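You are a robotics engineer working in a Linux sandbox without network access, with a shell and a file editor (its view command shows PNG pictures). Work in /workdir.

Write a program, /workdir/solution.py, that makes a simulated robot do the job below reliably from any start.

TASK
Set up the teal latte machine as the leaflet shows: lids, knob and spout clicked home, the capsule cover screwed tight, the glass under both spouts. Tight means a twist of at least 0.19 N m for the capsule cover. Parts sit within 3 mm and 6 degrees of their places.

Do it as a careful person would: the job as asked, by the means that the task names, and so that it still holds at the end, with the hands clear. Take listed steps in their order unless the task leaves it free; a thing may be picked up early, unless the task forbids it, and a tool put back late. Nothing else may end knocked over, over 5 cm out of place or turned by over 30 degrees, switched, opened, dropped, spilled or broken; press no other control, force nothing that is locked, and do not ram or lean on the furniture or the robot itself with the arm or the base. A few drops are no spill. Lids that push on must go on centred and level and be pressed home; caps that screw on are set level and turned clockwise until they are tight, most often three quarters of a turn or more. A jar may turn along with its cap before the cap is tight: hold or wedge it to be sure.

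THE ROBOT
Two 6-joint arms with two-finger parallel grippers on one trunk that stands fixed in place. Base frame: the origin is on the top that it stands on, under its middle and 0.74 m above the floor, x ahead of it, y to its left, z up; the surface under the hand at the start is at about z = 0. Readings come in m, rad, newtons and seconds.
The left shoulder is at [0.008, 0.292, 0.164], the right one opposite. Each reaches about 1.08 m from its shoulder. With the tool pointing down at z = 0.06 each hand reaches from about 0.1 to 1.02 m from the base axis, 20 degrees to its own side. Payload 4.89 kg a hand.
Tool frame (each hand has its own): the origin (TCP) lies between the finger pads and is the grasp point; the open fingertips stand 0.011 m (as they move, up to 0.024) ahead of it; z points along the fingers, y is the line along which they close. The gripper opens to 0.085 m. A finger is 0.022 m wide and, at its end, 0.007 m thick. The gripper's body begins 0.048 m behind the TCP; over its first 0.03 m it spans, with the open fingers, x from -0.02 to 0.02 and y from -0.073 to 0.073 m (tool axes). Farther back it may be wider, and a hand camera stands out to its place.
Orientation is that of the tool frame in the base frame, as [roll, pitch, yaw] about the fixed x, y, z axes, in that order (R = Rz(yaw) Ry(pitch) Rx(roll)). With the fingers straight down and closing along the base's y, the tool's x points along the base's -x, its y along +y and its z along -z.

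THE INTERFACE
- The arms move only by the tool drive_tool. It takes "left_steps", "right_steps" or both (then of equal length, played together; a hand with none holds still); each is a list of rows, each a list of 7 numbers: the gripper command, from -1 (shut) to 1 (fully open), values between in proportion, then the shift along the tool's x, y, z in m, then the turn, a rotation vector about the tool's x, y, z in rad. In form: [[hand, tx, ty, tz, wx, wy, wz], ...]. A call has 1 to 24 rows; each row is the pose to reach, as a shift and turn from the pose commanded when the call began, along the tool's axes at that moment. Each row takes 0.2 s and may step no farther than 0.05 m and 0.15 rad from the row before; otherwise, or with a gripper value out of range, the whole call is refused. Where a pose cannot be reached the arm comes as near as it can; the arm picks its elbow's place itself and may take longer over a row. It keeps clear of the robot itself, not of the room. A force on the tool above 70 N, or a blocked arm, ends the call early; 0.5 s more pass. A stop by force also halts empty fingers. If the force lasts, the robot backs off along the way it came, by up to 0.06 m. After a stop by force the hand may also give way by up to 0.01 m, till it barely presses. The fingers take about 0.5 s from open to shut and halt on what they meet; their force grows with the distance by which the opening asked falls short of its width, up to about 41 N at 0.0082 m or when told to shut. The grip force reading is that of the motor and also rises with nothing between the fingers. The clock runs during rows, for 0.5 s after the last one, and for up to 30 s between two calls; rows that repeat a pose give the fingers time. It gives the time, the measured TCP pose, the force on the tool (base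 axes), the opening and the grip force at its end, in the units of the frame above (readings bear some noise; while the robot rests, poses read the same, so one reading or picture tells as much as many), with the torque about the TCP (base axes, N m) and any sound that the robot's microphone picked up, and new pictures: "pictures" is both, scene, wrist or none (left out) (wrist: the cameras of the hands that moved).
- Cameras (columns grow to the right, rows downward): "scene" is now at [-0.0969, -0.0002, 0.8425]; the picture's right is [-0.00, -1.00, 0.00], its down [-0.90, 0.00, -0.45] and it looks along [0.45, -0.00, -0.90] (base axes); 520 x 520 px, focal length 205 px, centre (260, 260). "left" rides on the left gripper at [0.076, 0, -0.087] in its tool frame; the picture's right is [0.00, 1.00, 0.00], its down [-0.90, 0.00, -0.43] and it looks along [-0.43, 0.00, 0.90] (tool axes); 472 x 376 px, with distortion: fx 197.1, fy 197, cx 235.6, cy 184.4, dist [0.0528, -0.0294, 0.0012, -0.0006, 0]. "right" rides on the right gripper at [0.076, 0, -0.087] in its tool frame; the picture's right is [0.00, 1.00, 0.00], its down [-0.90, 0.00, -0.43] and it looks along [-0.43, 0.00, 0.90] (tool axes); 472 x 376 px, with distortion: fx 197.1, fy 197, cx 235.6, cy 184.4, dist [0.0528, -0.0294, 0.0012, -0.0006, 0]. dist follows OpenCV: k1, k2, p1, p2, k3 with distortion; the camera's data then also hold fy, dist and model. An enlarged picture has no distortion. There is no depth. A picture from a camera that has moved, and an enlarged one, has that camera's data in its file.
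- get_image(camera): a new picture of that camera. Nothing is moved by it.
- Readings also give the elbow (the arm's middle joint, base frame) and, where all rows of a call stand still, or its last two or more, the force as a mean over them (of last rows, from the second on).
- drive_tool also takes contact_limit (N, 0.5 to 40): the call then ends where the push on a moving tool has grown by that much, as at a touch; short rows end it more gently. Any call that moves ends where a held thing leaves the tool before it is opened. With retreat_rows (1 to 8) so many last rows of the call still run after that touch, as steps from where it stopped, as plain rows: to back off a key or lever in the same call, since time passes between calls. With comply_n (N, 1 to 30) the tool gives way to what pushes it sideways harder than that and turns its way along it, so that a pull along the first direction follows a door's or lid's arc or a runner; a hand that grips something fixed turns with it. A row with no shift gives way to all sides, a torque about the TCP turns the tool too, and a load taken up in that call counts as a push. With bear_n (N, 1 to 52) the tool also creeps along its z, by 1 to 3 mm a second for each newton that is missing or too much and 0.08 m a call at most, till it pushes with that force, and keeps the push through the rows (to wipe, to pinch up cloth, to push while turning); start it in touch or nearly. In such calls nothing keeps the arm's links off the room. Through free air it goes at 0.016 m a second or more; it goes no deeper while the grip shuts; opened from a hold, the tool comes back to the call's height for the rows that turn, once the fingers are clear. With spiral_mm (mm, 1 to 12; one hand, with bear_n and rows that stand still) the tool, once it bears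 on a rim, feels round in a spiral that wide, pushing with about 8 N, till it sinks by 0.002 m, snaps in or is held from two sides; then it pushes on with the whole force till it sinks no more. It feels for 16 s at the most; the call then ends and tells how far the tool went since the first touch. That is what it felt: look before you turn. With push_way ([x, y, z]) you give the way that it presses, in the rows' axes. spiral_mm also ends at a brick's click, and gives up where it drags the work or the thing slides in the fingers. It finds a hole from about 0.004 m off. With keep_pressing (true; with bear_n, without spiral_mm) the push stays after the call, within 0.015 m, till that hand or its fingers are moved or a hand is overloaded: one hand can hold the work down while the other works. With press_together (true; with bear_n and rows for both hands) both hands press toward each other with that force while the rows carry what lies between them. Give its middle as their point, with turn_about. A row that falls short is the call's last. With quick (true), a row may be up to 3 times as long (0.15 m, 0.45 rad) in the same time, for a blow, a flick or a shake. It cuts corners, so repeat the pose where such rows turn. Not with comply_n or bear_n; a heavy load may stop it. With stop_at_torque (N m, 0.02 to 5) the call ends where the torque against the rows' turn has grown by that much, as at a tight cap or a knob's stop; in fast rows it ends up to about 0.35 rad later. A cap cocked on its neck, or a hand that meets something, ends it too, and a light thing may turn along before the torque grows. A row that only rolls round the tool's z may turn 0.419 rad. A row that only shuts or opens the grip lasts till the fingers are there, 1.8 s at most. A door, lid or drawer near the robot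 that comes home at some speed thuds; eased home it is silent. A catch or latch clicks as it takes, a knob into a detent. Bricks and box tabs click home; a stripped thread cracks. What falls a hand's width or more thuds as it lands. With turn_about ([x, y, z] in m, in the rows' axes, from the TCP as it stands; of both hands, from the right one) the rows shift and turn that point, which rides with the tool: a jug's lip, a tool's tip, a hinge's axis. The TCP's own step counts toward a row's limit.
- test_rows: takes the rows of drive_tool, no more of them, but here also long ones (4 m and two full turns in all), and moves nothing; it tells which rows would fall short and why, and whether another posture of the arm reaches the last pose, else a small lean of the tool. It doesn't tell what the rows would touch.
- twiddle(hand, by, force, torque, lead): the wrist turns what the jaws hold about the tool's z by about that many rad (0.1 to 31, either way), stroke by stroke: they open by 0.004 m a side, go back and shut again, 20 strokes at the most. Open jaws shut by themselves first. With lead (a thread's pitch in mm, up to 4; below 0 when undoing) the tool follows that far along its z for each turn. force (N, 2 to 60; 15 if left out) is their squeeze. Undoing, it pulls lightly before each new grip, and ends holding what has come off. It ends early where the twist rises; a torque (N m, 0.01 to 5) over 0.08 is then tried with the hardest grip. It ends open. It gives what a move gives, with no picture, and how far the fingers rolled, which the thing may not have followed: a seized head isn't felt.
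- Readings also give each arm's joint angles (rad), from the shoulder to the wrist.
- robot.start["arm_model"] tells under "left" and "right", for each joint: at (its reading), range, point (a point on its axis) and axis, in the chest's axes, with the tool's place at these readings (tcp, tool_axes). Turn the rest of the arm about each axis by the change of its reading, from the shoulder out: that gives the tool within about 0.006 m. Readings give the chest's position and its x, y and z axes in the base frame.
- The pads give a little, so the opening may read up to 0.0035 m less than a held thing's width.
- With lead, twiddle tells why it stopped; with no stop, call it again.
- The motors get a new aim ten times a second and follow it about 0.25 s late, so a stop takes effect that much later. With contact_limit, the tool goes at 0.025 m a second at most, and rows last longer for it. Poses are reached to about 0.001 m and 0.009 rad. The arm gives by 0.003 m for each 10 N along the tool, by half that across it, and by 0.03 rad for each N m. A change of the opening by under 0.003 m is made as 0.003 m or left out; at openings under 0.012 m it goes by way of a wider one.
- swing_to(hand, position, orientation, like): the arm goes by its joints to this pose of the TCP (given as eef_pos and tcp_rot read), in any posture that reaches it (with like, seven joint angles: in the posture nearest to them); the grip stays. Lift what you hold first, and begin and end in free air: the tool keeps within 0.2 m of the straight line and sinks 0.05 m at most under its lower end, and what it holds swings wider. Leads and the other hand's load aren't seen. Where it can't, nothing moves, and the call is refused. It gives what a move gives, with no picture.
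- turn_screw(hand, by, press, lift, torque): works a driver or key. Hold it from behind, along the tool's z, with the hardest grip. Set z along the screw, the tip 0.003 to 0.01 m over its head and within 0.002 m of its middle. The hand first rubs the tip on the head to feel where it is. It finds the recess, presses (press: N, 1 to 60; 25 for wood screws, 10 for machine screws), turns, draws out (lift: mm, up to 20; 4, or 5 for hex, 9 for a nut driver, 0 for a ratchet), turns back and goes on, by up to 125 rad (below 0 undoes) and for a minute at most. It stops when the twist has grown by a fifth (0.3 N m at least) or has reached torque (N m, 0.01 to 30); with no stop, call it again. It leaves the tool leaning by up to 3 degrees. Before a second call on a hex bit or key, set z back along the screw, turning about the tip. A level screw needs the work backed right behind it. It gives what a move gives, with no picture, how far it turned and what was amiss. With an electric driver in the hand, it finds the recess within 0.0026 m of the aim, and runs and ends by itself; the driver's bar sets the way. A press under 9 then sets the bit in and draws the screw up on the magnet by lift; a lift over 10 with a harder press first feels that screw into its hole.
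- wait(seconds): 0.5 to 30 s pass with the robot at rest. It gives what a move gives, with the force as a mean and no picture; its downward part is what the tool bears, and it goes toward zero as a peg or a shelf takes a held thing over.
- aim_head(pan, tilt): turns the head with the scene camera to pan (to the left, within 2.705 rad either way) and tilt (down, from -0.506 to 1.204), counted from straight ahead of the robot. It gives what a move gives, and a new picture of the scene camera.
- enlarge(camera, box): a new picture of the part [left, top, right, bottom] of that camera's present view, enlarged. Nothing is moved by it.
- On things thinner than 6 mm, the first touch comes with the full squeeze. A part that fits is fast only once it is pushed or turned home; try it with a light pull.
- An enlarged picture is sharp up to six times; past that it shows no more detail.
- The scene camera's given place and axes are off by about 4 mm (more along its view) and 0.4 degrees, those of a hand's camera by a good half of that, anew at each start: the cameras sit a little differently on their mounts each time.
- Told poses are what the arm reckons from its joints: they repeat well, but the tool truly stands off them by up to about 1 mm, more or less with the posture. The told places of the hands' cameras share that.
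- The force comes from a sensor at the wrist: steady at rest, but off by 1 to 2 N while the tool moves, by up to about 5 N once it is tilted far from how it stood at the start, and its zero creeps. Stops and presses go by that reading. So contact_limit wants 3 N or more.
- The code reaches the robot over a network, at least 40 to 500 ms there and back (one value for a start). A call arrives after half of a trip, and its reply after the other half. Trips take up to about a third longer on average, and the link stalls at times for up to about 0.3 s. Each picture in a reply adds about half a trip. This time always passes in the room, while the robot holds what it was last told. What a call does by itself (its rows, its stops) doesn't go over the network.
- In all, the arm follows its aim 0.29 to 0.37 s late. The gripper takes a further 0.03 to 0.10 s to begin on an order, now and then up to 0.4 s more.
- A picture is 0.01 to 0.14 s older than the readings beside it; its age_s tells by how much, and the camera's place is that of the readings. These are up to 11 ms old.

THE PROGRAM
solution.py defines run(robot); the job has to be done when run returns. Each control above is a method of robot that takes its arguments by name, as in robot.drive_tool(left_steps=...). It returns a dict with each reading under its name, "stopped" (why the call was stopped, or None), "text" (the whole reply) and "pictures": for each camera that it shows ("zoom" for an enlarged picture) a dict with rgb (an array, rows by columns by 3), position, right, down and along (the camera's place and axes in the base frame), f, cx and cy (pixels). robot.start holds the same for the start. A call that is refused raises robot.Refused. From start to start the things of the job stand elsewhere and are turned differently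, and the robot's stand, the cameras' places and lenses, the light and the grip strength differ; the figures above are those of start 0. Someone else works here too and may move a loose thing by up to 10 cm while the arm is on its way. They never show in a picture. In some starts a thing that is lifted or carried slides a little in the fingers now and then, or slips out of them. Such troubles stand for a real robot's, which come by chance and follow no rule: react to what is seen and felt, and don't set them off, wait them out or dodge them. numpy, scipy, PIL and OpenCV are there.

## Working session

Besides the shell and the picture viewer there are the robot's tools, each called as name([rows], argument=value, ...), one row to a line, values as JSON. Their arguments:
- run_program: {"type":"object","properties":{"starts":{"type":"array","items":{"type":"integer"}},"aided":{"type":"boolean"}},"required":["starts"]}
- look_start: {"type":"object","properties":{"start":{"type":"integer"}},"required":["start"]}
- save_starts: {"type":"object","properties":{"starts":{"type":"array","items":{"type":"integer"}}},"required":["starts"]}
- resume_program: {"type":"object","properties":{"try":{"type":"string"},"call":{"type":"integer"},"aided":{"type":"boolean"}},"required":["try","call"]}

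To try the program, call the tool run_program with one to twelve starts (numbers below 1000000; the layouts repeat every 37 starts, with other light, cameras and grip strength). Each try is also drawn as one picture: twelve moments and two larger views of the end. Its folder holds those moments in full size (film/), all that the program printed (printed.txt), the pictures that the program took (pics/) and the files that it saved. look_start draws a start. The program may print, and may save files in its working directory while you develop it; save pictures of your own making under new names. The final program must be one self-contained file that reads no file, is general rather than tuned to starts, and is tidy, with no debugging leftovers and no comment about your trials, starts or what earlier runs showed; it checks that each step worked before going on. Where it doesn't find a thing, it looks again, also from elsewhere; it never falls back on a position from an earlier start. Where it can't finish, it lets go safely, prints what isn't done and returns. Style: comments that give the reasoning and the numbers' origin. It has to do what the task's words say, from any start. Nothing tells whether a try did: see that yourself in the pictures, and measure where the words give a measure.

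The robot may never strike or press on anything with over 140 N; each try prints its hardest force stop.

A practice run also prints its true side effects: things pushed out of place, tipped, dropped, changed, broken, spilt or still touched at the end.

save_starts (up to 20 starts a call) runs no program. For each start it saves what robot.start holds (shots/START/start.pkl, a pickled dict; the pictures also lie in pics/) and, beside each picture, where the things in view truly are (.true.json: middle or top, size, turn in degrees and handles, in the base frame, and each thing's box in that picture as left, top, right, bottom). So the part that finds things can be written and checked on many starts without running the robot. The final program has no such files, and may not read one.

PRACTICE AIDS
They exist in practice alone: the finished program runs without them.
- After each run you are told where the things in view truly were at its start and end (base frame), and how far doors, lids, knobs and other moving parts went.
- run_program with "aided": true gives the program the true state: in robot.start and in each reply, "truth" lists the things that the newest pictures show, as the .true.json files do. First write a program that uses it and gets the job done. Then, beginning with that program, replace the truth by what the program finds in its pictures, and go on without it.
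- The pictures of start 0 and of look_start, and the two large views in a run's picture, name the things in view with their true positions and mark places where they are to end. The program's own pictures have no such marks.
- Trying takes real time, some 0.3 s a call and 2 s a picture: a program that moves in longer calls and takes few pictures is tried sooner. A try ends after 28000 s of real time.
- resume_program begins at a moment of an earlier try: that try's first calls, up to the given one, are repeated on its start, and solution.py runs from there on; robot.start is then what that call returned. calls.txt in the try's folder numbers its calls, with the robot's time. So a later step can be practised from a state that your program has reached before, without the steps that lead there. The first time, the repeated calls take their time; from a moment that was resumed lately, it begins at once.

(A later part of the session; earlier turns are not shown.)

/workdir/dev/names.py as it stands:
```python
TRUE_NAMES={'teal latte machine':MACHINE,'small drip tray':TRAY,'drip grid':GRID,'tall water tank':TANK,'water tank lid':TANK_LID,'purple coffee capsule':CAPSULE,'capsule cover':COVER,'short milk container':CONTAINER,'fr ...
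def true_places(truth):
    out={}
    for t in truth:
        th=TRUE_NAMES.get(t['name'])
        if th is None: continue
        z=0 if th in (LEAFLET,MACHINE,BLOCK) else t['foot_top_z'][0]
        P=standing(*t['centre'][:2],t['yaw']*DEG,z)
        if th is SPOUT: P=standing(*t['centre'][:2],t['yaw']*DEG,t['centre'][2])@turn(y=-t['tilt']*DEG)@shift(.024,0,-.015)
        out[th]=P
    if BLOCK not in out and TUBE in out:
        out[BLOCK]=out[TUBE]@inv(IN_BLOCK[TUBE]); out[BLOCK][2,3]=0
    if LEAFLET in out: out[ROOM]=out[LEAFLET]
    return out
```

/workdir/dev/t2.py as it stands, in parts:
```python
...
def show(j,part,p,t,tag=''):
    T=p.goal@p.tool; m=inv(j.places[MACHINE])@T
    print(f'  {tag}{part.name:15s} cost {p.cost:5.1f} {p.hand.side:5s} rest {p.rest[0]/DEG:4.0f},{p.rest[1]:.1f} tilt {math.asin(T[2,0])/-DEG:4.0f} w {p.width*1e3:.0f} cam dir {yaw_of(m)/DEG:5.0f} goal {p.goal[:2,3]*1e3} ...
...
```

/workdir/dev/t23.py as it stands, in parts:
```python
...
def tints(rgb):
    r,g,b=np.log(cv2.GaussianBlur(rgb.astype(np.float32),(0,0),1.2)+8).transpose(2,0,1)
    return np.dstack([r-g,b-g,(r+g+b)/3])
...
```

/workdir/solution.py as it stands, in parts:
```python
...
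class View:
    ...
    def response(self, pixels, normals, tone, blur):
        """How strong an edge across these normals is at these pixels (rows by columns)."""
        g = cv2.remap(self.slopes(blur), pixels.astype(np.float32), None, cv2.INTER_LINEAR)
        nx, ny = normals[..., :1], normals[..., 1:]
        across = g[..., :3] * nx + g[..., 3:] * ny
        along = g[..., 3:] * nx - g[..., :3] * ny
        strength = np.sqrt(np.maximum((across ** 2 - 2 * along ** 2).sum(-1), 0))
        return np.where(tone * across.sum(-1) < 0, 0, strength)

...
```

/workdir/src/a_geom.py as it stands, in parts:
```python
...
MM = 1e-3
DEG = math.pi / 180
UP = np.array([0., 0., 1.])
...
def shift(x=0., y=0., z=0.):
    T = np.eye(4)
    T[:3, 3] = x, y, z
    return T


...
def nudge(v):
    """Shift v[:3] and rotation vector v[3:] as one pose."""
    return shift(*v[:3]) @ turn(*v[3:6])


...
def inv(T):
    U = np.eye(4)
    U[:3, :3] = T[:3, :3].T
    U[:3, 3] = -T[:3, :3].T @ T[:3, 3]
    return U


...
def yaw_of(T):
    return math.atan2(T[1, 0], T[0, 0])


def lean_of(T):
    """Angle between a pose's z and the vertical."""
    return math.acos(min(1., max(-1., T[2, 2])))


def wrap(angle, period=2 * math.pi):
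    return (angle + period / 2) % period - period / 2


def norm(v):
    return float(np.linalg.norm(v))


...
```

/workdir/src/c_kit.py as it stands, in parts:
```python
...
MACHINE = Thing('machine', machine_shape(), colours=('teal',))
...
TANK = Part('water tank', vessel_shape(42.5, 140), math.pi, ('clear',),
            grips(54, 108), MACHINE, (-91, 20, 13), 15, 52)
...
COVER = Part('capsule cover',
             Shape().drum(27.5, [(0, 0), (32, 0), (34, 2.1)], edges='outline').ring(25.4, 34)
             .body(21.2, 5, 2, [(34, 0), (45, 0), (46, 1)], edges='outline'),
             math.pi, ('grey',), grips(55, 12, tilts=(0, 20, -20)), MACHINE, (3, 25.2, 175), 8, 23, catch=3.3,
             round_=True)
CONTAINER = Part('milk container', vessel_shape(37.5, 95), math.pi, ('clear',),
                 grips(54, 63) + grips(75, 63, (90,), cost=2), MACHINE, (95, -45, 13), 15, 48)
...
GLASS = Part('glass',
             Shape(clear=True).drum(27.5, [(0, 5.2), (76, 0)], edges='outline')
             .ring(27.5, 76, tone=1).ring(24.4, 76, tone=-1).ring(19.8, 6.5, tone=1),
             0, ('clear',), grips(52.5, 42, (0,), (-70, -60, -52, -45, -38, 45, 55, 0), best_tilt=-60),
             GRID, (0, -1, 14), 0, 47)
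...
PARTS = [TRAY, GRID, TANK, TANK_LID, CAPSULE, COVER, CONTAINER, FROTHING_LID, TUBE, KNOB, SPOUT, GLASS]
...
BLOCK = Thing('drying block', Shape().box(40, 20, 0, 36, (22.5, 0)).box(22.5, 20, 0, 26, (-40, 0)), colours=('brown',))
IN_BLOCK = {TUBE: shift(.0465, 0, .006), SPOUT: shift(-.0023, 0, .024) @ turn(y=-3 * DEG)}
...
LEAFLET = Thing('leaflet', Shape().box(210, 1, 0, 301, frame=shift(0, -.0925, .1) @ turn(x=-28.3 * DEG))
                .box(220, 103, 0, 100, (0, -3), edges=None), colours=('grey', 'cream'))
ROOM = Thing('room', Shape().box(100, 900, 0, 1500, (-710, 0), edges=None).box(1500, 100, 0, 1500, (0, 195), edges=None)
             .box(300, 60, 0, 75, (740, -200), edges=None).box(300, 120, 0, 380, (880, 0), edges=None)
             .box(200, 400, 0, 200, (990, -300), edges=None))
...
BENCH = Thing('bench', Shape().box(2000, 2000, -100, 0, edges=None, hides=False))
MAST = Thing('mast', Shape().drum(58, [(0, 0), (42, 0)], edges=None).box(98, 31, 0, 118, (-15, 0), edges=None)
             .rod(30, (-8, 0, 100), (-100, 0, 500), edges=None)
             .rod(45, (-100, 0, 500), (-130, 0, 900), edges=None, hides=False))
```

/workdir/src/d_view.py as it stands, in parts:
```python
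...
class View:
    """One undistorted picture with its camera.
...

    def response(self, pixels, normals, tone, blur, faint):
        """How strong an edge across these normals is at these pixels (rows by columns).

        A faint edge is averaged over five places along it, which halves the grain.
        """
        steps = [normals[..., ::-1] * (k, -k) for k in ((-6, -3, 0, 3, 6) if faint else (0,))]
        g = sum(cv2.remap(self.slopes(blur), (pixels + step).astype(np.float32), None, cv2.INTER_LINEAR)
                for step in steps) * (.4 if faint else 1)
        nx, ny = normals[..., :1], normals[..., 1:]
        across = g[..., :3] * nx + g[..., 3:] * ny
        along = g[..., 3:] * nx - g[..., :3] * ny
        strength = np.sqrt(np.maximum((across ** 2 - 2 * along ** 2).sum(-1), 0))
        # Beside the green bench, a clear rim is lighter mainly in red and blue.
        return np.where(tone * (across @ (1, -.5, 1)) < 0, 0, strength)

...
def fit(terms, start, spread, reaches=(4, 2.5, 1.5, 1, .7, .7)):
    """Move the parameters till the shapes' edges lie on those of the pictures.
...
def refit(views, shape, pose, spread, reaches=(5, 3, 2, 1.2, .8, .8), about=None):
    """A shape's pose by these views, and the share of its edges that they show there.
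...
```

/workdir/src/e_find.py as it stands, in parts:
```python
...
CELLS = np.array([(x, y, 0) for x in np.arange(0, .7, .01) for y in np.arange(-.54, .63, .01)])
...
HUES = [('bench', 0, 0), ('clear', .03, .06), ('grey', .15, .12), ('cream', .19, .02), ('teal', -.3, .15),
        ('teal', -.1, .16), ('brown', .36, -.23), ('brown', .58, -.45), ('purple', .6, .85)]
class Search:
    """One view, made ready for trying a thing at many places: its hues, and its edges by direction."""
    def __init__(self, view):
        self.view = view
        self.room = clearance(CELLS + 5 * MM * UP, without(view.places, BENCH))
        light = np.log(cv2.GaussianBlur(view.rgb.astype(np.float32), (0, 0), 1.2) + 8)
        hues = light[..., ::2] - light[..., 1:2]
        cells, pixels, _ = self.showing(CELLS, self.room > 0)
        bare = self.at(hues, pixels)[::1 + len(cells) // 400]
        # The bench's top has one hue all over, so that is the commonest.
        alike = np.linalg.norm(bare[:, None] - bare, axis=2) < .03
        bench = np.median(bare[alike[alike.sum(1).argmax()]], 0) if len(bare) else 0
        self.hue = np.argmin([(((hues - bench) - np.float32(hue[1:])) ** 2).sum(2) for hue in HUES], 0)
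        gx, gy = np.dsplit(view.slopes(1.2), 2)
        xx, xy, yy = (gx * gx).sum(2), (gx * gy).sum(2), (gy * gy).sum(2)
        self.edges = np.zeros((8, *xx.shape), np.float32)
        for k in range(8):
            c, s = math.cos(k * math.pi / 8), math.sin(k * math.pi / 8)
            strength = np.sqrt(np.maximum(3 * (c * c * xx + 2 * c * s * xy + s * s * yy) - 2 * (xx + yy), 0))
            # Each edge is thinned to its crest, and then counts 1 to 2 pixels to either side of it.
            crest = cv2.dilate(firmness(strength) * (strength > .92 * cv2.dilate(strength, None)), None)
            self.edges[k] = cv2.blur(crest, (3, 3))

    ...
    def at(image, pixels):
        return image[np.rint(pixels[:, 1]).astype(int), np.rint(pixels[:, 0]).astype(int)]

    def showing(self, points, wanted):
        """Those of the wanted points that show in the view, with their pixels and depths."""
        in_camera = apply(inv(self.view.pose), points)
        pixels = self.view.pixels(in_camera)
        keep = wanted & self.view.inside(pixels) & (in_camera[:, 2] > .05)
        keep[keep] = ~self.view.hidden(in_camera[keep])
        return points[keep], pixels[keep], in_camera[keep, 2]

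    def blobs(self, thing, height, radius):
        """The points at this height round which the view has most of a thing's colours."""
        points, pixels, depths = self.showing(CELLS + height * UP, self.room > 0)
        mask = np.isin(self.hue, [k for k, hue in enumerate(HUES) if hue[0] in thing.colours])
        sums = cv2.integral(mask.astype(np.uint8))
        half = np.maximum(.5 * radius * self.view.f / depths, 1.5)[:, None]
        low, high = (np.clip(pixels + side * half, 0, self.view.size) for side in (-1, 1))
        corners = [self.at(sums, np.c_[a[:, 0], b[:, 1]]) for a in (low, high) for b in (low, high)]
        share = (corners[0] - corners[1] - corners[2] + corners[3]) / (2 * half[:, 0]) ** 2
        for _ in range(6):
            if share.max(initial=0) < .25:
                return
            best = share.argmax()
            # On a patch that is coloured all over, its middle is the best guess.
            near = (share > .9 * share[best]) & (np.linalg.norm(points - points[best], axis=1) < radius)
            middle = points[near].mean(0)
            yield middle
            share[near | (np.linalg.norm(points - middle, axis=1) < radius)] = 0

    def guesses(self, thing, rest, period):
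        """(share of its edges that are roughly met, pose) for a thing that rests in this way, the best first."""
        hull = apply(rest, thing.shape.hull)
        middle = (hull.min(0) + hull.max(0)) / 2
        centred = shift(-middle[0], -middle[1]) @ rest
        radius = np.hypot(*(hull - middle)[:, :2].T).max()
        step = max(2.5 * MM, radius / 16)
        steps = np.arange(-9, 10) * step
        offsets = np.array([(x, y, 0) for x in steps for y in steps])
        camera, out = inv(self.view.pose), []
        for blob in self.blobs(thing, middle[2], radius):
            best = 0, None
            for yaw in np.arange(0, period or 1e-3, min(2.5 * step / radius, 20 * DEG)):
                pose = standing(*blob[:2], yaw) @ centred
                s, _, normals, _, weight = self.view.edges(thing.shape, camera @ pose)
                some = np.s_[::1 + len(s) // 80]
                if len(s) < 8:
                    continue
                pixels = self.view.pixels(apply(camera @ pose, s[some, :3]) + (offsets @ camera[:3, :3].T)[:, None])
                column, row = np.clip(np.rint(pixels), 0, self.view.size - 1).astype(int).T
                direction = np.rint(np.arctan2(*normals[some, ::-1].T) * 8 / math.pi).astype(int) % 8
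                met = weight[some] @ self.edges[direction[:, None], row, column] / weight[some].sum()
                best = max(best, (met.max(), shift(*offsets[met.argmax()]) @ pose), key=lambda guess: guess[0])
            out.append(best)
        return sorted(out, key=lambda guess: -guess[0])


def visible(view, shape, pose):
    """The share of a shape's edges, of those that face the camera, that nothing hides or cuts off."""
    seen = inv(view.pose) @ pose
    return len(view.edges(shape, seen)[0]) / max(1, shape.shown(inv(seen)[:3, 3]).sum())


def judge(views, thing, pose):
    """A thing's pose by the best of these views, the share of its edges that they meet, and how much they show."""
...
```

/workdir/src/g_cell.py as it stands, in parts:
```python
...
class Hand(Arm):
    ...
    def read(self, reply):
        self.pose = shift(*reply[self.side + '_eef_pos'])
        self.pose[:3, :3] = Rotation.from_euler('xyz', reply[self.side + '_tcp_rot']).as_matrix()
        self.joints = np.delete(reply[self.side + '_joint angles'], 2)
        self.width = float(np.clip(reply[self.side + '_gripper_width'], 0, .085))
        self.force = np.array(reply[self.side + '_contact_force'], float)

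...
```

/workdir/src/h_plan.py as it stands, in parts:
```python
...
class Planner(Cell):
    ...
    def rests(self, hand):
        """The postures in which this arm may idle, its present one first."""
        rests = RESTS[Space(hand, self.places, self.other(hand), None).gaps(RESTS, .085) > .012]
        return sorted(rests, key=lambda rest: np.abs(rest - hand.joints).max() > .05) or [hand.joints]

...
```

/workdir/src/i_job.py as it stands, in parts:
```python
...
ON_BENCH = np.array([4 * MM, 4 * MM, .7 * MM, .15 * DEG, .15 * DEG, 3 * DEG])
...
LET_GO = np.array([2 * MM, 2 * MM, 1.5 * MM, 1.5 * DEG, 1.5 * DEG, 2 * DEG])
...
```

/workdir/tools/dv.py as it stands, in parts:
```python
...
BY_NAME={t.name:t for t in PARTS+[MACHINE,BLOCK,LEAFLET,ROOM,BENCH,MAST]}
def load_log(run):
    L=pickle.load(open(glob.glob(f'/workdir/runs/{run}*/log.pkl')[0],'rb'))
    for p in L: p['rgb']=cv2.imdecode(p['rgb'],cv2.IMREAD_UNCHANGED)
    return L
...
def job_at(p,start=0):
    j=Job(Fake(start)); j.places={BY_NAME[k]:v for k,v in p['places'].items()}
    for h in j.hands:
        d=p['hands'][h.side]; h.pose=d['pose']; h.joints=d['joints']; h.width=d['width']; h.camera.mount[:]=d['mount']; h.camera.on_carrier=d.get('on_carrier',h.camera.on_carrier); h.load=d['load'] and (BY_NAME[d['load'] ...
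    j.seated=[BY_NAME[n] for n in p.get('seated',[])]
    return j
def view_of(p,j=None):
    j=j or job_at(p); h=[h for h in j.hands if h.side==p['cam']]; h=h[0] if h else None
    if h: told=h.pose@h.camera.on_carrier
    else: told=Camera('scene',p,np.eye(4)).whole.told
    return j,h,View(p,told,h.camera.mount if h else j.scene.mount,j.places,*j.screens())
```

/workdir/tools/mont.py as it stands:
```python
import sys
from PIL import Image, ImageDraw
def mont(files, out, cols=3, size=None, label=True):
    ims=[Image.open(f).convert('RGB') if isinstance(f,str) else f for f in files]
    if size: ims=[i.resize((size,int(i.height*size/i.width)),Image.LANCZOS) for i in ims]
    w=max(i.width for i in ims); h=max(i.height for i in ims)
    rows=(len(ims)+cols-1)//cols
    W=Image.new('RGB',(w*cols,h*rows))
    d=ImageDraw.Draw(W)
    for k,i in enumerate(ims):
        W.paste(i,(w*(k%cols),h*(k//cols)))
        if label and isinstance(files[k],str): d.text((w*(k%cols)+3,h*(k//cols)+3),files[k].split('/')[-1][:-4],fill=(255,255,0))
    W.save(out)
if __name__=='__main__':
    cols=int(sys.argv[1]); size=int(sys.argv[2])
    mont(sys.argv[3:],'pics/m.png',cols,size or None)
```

View /workdir/pics/m.png

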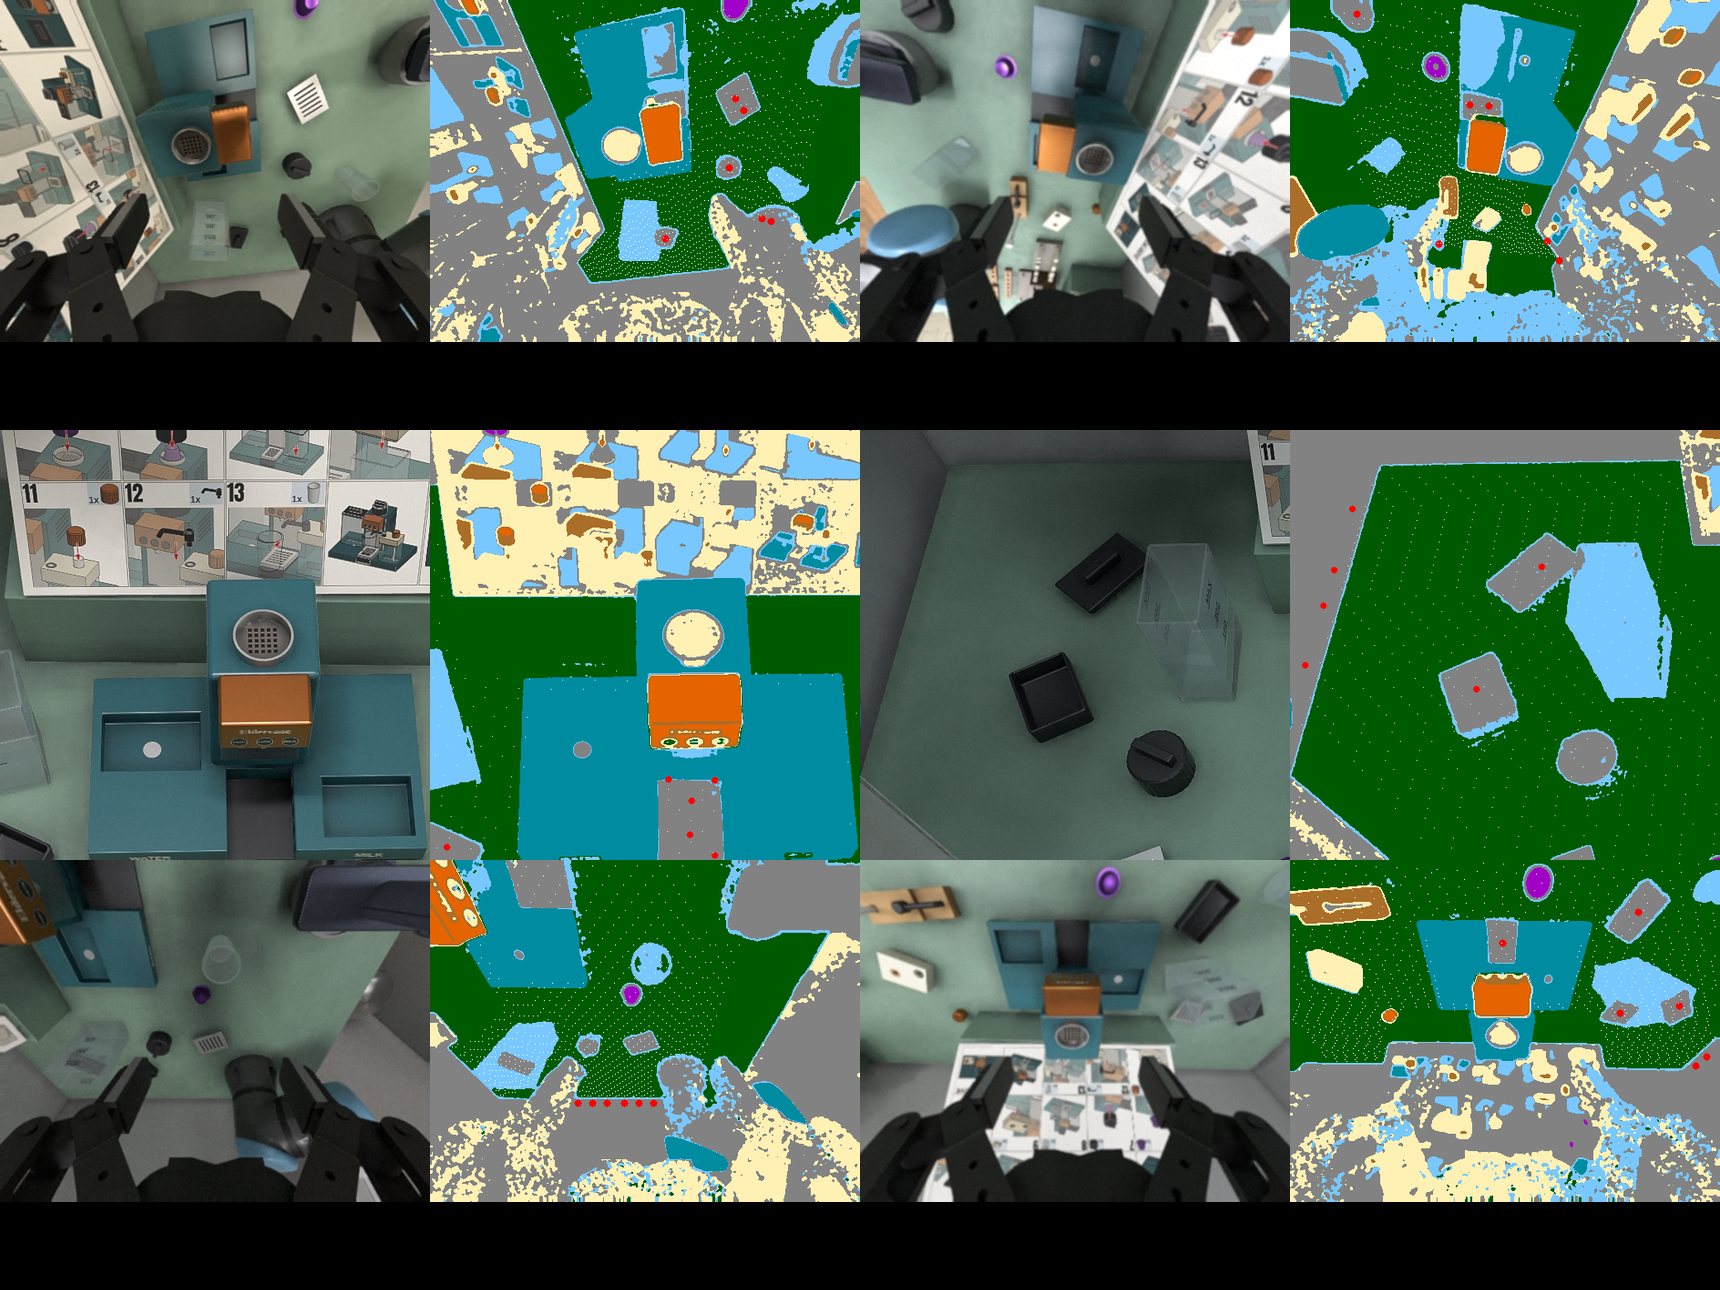

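```bash
cd /workdir && cat > dev/t21.py <<'E'
exec(open('tools/dv.py').read())
D=pickle.load(open('/tmp/clear.pkl','rb'))
OPT={}
old=View.slopes; G=[]
def slopes(self,blur):
    if OPT['mode']==0: return old(self,blur)
    if blur not in self._slopes:
        light=cv2.GaussianBlur(np.log(self.rgb.astype(np.float32) + 25), (0, 0), blur)
        image=np.dstack([light.mean(2),light[...,0]-light[...,1],light[...,2]-light[...,1]])
        both = np.dstack([cv2.Sobel(image, -1, 1, 0), cv2.Sobel(image, -1, 0, 1)])
        grain=np.percentile(np.hypot(both[::3,::3,:3],both[::3,::3,3:]),35,axis=(0,1)); G.append(grain*blur)
        grain=np.maximum(grain,np.array(OPT['floor'])/blur)*OPT['k']
        self._slopes[blur]=both/np.tile(grain,2).astype(np.float32)
    return self._slopes[blur]
View.slopes=slopes
C=[]
for r,n,p in D:
    j,h,v=view_of(p); part=BY_NAME[n]
    T=h.load_pose if p['stage']=='measure_load' else true_places(p['truth'].values())[part]
    if p['stage']=='measure_seat': continue
    C.append((part,p['stage'],v,T,true_places(p['truth'].values())[part]))
for o in (dict(mode=0),dict(mode=1,floor=(.012,.004,.004),k=1.7),dict(mode=1,floor=(.012,.004,.004),k=2.2),dict(mode=1,floor=(.012,.006,.006),k=2.)):
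    OPT.update(o); print(o); rng=np.random.default_rng(0)
    for part in (TANK,CONTAINER,GLASS):
        good=[];bad=[];err=[]
        for q,stage,v,T,tr in C:
            if q is not part: continue
            v._slopes={}
            f,m=refit([v],part.shape,T@shift(*rng.normal(0,1.5e-3,2)) if stage=='measure' else T,ON_BENCH if stage=='measure' else LET_GO); good.append(m); err.append(norm((f-tr)[:2,3])*1e3)
            a=rng.uniform(0,6.28); f,m=refit([v],part.shape,shift(.03*math.cos(a),.03*math.sin(a))@T,ON_BENCH); bad.append(m); v._slopes={}
        print('  ',part.name[:9],'good',np.percentile(good,(0,10,50)),'bad',np.percentile(bad,(50,90,100)),'err',np.percentile(err,(50,90,100)))
print(np.percentile(np.array(G)*1e3,(5,50,95),axis=0))
E
python3 dev/t21.py
```

```text
{'mode': 0}
   water tan good [0.68 0.72 0.78] bad [0.13 0.22 0.5 ] err [0.57 1.19 2.39]
   milk cont good [0.53 0.56 0.67] bad [0.17 0.22 0.38] err [0.93 1.88 3.55]
   glass good [0.65 0.69 0.84] bad [0.08 0.14 0.23] err [0.53 1.14 2.31]
{'mode': 1, 'floor': (0.012, 0.004, 0.004), 'k': 1.7}
   water tan good [0.69 0.72 0.8 ] bad [0.14 0.26 0.48] err [0.57 1.16 2.32]
   milk cont good [0.53 0.6  0.69] bad [0.17 0.26 0.33] err [0.76 1.22 2.34]
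   glass good [0.7  0.75 0.85] bad [0.09 0.13 0.22] err [0.51 1.12 2.3 ]
{'mode': 1, 'floor': (0.012, 0.004, 0.004), 'k': 2.2}
   water tan good [0.64 0.69 0.76] bad [0.12 0.25 0.46] err [0.57 1.16 2.32]
   milk cont good [0.51 0.56 0.67] bad [0.15 0.29 0.52] err [0.76 1.21 2.33]
   glass good [0.67 0.72 0.83] bad [0.07 0.12 0.2 ] err [0.51 1.11 2.3 ]
{'mode': 1, 'floor': (0.012, 0.006, 0.006), 'k': 2.0}
   water tan good [0.66 0.7  0.78] bad [0.13 0.26 0.47] err [0.58 1.16 2.32]
   milk cont good [0.51 0.57 0.68] bad [0.16 0.29 0.33] err [0.76 1.22 2.33]
   glass good [0.68 0.73 0.83] bad [0.08 0.13 0.21] err [0.51 1.12 2.3 ]
[[23.45 10.37  9.04]
 [40.37 17.46 15.2 ]
 [61.83 27.15 23.76]]
```

```bash
cd /workdir && python3 - <<'E'
s=open('src/d_view.py').read()
old=s[s.index("    def slopes("):s.index("    def response(")]
new='''    def tints(self, blur, black):
        """Log brightness, log(red / green) and log(blue / green): alike in light and in shade.

        'black' is added first, to keep the grain of dark places down.
        """
        light = cv2.GaussianBlur(np.log(self.rgb.astype(np.float32) + black), (0, 0), blur)
        return np.dstack([light.mean(2), light[..., ::2] - light[..., 1:2]])

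    def slopes(self, blur):
        """The tints' gradients at this blur, along x and then along y, each in units of its own grain."""
        if blur not in self._slopes:
            image = self.tints(blur, 25)
            gx, gy = cv2.Sobel(image, -1, 1, 0), cv2.Sobel(image, -1, 0, 1)
            grain = np.percentile(np.hypot(gx[::3, ::3], gy[::3, ::3]), 35, axis=(0, 1))
            grain = np.float32(math.sqrt(3) * np.maximum(grain, np.array([.012, .004, .004]) / blur))
            self._slopes[blur] = np.dstack([gx / grain, gy / grain])
        return self._slopes[blur]

'''
s=s.replace(old,new).replace("""        # Beside the green bench, a clear rim is lighter mainly in red and blue.
        return np.where(tone * (across @ (1, -.5, 1)) < 0, 0, strength)""","""        return np.where(tone * across.sum(-1) < 0, 0, strength)""")
open('src/d_view.py','w').write(s)
s=open('src/e_find.py').read()
s=s.replace("""        light = np.log(cv2.GaussianBlur(view.rgb.astype(np.float32), (0, 0), 1.2) + 8)
        hues = light[..., ::2] - light[..., 1:2]
""","""        hues = view.tints(1.2, 8)[..., 1:]
""")
old=s[s.index("    def blobs("):s.index("    def guesses(")]
new='''    def blobs(self, thing, height, radius):
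        """The points at this height where a patch of about the thing's size has its colours, the likeliest first."""
        points, pixels, depths = self.showing(CELLS + height * UP, self.room > 8 * MM)
        sums = cv2.integral(np.uint8(np.isin(self.hue, [k for k, hue in enumerate(HUES) if hue[0] in thing.colours])))

        def share(reach):
            half = np.maximum(reach * self.view.f / depths, 1.5)[:, None]
            low, high = (np.clip(np.rint(pixels + side * half), 0, self.view.size) for side in (-1, 1))
            a, b, c, d = (self.at(sums, np.c_[x[:, 0], y[:, 1]]) for x in (low, high) for y in (low, high))
            return (a - b - c + d) / (high - low).prod(1)

        # A wall has the colour all round, a part only in the middle.
        merit = share(.45 * radius) + share(.8 * radius) - 2 * share(2 * radius)
        for _ in range(6):
            if merit.max(initial=0) < .35:
                return
            best = points[merit.argmax()]
            yield best
            merit[np.linalg.norm(points - best, axis=1) < max(radius, .025)] = 0

'''
s=s.replace(old,new)
s+='''

def find(things, views, places):
    """Add to the places those of the things that these views show."""
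    guesses = []
    for view in views:
        search = Search(view)
        for thing in things:
            for rest, period in thing.rests:
                guesses += [(rough, thing, pose) for rough, pose in search.guesses(thing, rest, period)[:3] if rough > .25]
    judged = []
    for rough, thing, pose in sorted(guesses, key=lambda guess: -guess[0]):
        if not any(other is thing and alike(thing, pose, found) for _, other, found, *_ in judged):
            found, met, shown = judge(views, thing, pose)
            judged.append((met, thing, found, shown, rough))
    return judged


def alike(thing, a, b):
    step = inv(a) @ b
    return norm(step[:3, 3]) < 5 * MM and lean_of(step) < .2 and abs(wrap(yaw_of(step), thing.period or 1e-9)) < .1
'''
open('src/e_find.py','w').write(s)
E
cat > dev/t26.py <<'E'
# judged scores for true and false guesses, from scene tiles + calibration overviews
exec(open('tools/dv.py').read())
import time
mode=sys.argv[1]; OUT=[]
for r in map(int,sys.argv[2:]):
    L=load_log(f'009_start{r}'); allp=[p for p in L if p['stage']=='survey' and p['n']<80][-1]; TP=true_places(allp['truth'].values())
    places={k:v for k,v in job_at(allp).places.items() if k in (BENCH,MAST,MACHINE,LEAFLET,ROOM)}; V=[]; sm=np.zeros(6)
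    for p in L:
        if p['n']>60 or p['stage'] not in('survey','calibrate') or (p['cam']!='scene' and p['kind']=='zoom') or p['kind']=='scene' or (p['cam']=='scene' and p['n']>8): continue
        if mode=='scene' and p['cam']!='scene': continue
        if mode=='cal' and p['cam']!='scene' and p['stage']!='calibrate': continue
        j=job_at(p); j.places=places; j.scene.mount=sm
        for h in j.hands: h.camera.mount[:]=allp['hands'][h.side]['mount']
        v=view_of(p,j)[2]
        if p['n']==8:
            for T in (refit([v],MACHINE.shape,places[MACHINE],np.array([8e-3,8e-3,5e-3,1e-3,1e-3,.01]),(20,14,8,5,3,2))[0],):
                x,met,_=fit([(v,MACHINE.shape,lambda x:inv(v.told@nudge(x))@places[MACHINE])],np.zeros(6),[4e-3,4e-3,6e-3,.4*DEG,.4*DEG,.4*DEG],(20,14,8,5,3,2,1.2,1)); sm[:]=x; print(r,'scene',x[:3]*1e3,x[3:]/DEG,round(met,2))
        else: V.append(v)
    t0=time.time(); things=[q for q in PARTS if q not in IN_BLOCK]+[BLOCK]
    J=find(things,V,places); print(r,len(J),'judged %.0fs'%(time.time()-t0))
    for th in things:
        def good(T): return norm((T-TP[th])[:2,3])<.008 and (th is COVER or abs(wrap(yaw_of(T)-yaw_of(TP[th]),th.period or 1e-9))<.1)
        g=max([(m,s,norm((T-TP[th])[:2,3])*1e3) for m,t,T,s,_ in J if t is th and good(T)],default=(0,0,0))
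        b=max([(m,s,norm((T-TP[th])[:2,3])*1e3,min(TP,key=lambda o:norm((TP[o]-T)[:2,3])).name) for m,t,T,s,_ in J if t is th and not good(T)],default=(0,0,0,''))
        vis=max(visible(v,th.shape,TP[th]) for v in V)
        print('   %-15s vis %.2f true %.2f sh %.1f err %.1f | false %.2f sh %.1f d %.0f %s'%(th.name,vis,*g,*b),'<<<' if g[0]<max(b[0]+.1,.55) else '')
E
python3 dev/t26.py cal 39 45 47
```

```text
39 scene [-2.29 -3.02 -1.59] [ 0.46 -0.23  0.09] 0.77
39 165 judged 26s
   drip tray       vis 0.95 true 0.61 sh 0.9 err 1.7 | false 0.49 sh 2.2 d 351 drip grid 
   drip grid       vis 1.00 true 0.82 sh 2.2 err 0.3 | false 0.35 sh 0.9 d 346 drip tray 
   water tank      vis 1.00 true 0.67 sh 2.0 err 1.3 | false 0.33 sh 2.0 d 23 water tank 
   tank lid        vis 1.00 true 0.78 sh 2.4 err 2.0 | false 0.47 sh 2.2 d 411 drip grid 
   capsule         vis 1.00 true 0.74 sh 2.1 err 0.7 | false 0.00 sh 0.0 d 0  
   capsule cover   vis 1.00 true 0.70 sh 2.0 err 0.3 | false 0.36 sh 2.2 d 149 drip grid 
   milk container  vis 1.00 true 0.61 sh 2.0 err 1.1 | false 0.33 sh 0.6 d 276 froth knob 
   frothing lid    vis 0.85 true 0.82 sh 0.9 err 0.7 | false 0.36 sh 1.0 d 3 frothing lid 
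   froth knob      vis 1.00 true 0.75 sh 1.9 err 1.4 | false 0.43 sh 0.1 d 295 froth knob 
   glass           vis 1.00 true 0.45 sh 1.1 err 1.1 | false 0.24 sh 0.2 d 624 frothing lid <<<
   drying block    vis 1.00 true 0.70 sh 2.5 err 0.5 | false 0.41 sh 2.5 d 45 suction tube 
45 scene [-1.59  1.73 -4.12] [0.17 0.14 0.45] 0.78
45 178 judged 27s
   drip tray       vis 1.00 true 0.65 sh 1.9 err 1.1 | false 0.42 sh 2.3 d 223 machine 
   drip grid       vis 1.00 true 0.53 sh 2.0 err 1.9 | false 0.33 sh 2.4 d 317 machine <<<
   water tank      vis 1.00 true 0.61 sh 2.1 err 2.1 | false 0.38 sh 2.1 d 10 water tank 
   tank lid        vis 1.00 true 0.55 sh 1.8 err 2.6 | false 0.47 sh 2.0 d 263 drip tray <<<
   capsule         vis 1.00 true 0.72 sh 2.2 err 0.6 | false 0.00 sh 0.0 d 0  
   capsule cover   vis 1.00 true 0.70 sh 1.7 err 0.7 | false 0.30 sh 0.1 d 480 suction tube 
   milk container  vis 1.00 true 0.54 sh 1.6 err 0.8 | false 0.33 sh 2.0 d 472 water tank <<<
   frothing lid    vis 1.00 true 0.78 sh 2.5 err 0.6 | false 0.19 sh 2.1 d 142 milk spout 
   froth knob      vis 1.00 true 0.64 sh 2.0 err 1.4 | false 0.32 sh 2.1 d 232 milk spout 
   glass           vis 1.00 true 0.79 sh 1.1 err 1.4 | false 0.28 sh 0.1 d 705 suction tube 
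   drying block    vis 1.00 true 0.74 sh 2.0 err 0.3 | false 0.52 sh 1.4 d 45 suction tube 
47 scene [1.11 3.68 9.07] [ 0.11 -0.34  0.16] 0.78
47 146 judged 23s
   drip tray       vis 1.00 true 0.63 sh 1.8 err 1.1 | false 0.38 sh 1.0 d 231 drip grid 
   drip grid       vis 0.98 true 0.82 sh 0.9 err 1.6 | false 0.30 sh 1.0 d 6 drip grid 
   water tank      vis 1.00 true 0.63 sh 2.0 err 2.3 | false 0.25 sh 1.9 d 53 water tank 
   tank lid        vis 1.00 true 0.52 sh 1.8 err 2.7 | false 0.43 sh 1.8 d 150 drip tray <<<
   capsule         vis 1.00 true 0.74 sh 2.0 err 0.7 | false 0.00 sh 0.0 d 0  
   capsule cover   vis 1.00 true 0.71 sh 2.5 err 1.4 | false 0.36 sh 1.0 d 133 drip grid 
   milk container  vis 1.00 true 0.61 sh 2.0 err 1.3 | false 0.29 sh 0.9 d 341 drip grid 
   frothing lid    vis 1.00 true 0.75 sh 1.9 err 0.3 | false 0.29 sh 1.9 d 13 frothing lid 
   froth knob      vis 1.00 true 0.70 sh 2.0 err 0.9 | false 0.38 sh 2.6 d 82 milk spout 
   glass           vis 1.00 true 0.61 sh 2.2 err 0.7 | false 0.23 sh 1.9 d 385 water tank 
   drying block    vis 1.00 true 0.69 sh 2.0 err 0.4 | false 0.36 sh 2.4 d 46 milk spout 
```

```bash
cd /workdir && cat > dev/t27.py <<'E'
exec(open('tools/dv.py').read())
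import time
for r in map(int,sys.argv[1:]):
    L=load_log(f'009_start{r}'); p=[q for q in L if q['n']==8][0]; TP=true_places(p['truth'].values())
    j=job_at(p); j.places={BENCH:np.eye(4),MAST:np.eye(4)}; v=view_of(p,j)[2]
    for th in (MACHINE,LEAFLET):
        t0=time.time(); S=Search(v); G=S.guesses(th,*th.rests[0]); t1=time.time()-t0
        J=[(rough,*judge([v],th,T)) for rough,T in G[:4]]
        print(r,th.name,'%.1fs'%t1,[(round(float(a),2),round(float(m),2),round(float(s),1),round(norm((T-TP[th])[:2,3])*1e3),round(wrap(yaw_of(T)-yaw_of(TP[th]))/DEG,1)) for a,T,m,s in J])
        j.places[th]=max(J,key=lambda x:x[2])[1]
E
python3 dev/t27.py 37 38 39 40 41 42 43 44 45 46 47 48
```

```text
37 machine 0.3s [(0.5, 0.74, 0.8, 4, -0.1)]
37 leaflet 0.6s [(0.57, 0.0, 0.0, 446, -1.4), (0.48, 0.7, 0.2, 247, 0.3), (0.45, 0.65, 0.4, 10, 0.1), (0.39, 0.5, 0.5, 90, -0.1)]
38 machine 0.3s [(0.66, 0.76, 0.8, 9, -0.1)]
38 leaflet 0.6s [(0.59, 0.44, 0.4, 138, 180.0), (0.54, 0.43, 0.2, 286, 178.5), (0.51, 0.59, 0.1, 416, -0.9), (0.48, 0.5, 0.5, 102, -180.0)]
39 machine 0.3s [(0.42, 0.75, 0.8, 13, 0.1)]
39 leaflet 0.6s [(0.52, 0.5, 0.1, 247, -173.1), (0.42, 0.44, 0.3, 277, 179.9), (0.42, 0.53, 0.3, 97, -179.7), (0.39, 0.32, 0.5, 68, -171.2)]
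40 machine 0.4s [(0.59, 0.71, 0.7, 12, -0.1), (0.27, 0.2, 0.8, 100, -177.6)]
40 leaflet 0.5s [(0.61, 0.55, 0.1, 423, -0.2), (0.59, 0.01, 0.1, 291, 116.9), (0.51, 0.94, 0.4, 8, 0.4), (0.4, 0.55, 0.3, 131, 179.7)]
41 machine 0.3s [(0.62, 0.75, 0.7, 5, -0.3)]
41 leaflet 0.6s [(0.99, 0.0, 0.0, 512, 100.0), (0.72, 0.0, 0.0, 460, -0.4), (0.58, 0.54, 0.4, 88, -0.0), (0.45, 0.62, 0.4, 12, 0.4)]
42 machine 0.3s [(0.4, 0.69, 0.8, 5, 0.3)]
42 leaflet 0.5s [(0.64, 0.84, 0.6, 7, 0.2), (0.57, 0.0, 0.0, 413, -1.4), (0.51, 0.57, 0.5, 136, 0.2)]
43 machine 0.3s [(0.32, 0.23, 0.8, 5, 5.5)]
43 leaflet 0.4s [(0.67, 0.41, 0.4, 160, 179.5), (0.62, 0.49, 0.7, 102, 179.5), (0.54, 0.46, 0.3, 203, -179.3)]
44 machine 0.3s [(0.49, 0.61, 0.8, 4, 0.4)]
44 leaflet 0.6s [(0.5, 0.0, 0.0, 261, 168.6), (0.49, 0.31, 0.2, 246, -173.4), (0.44, 0.43, 0.5, 26, -1.7), (0.44, 0.55, 0.4, 88, -179.9)]
45 machine 0.4s [(0.42, 0.27, 0.5, 44, 177.5), (0.39, 0.34, 0.8, 7, -2.8)]
45 leaflet 0.6s [(0.49, 0.84, 0.5, 4, 0.5), (0.45, 0.47, 0.1, 455, -0.4), (0.42, 0.0, 0.0, 453, 6.5), (0.39, 0.35, 0.5, 110, 179.8)]
46 machine 0.5s [(0.58, 0.76, 0.8, 8, 0.3), (0.19, 0.1, 0.6, 392, -129.6)]
46 leaflet 0.7s [(0.49, 0.32, 0.1, 345, -0.9), (0.48, 0.56, 0.4, 12, 0.5), (0.39, 0.41, 0.2, 201, -82.1), (0.37, 0.41, 0.2, 414, -0.4)]
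47 machine 0.3s [(0.43, 0.69, 0.8, 3, 0.2)]
47 leaflet 0.6s [(0.54, 0.52, 0.3, 140, 179.9), (0.53, 0.0, 0.0, 308, -171.5), (0.49, 0.59, 0.4, 167, 0.7), (0.46, 0.0, 0.0, 463, 7.5)]
48 machine 0.3s [(0.43, 0.57, 0.7, 2, 1.0)]
48 leaflet 0.6s [(0.66, 0.0, 0.0, 411, -1.4), (0.46, 0.61, 0.6, 9, 0.4), (0.4, 0.4, 0.3, 252, 0.4), (0.39, 0.3, 0.5, 112, 170.2)]
```

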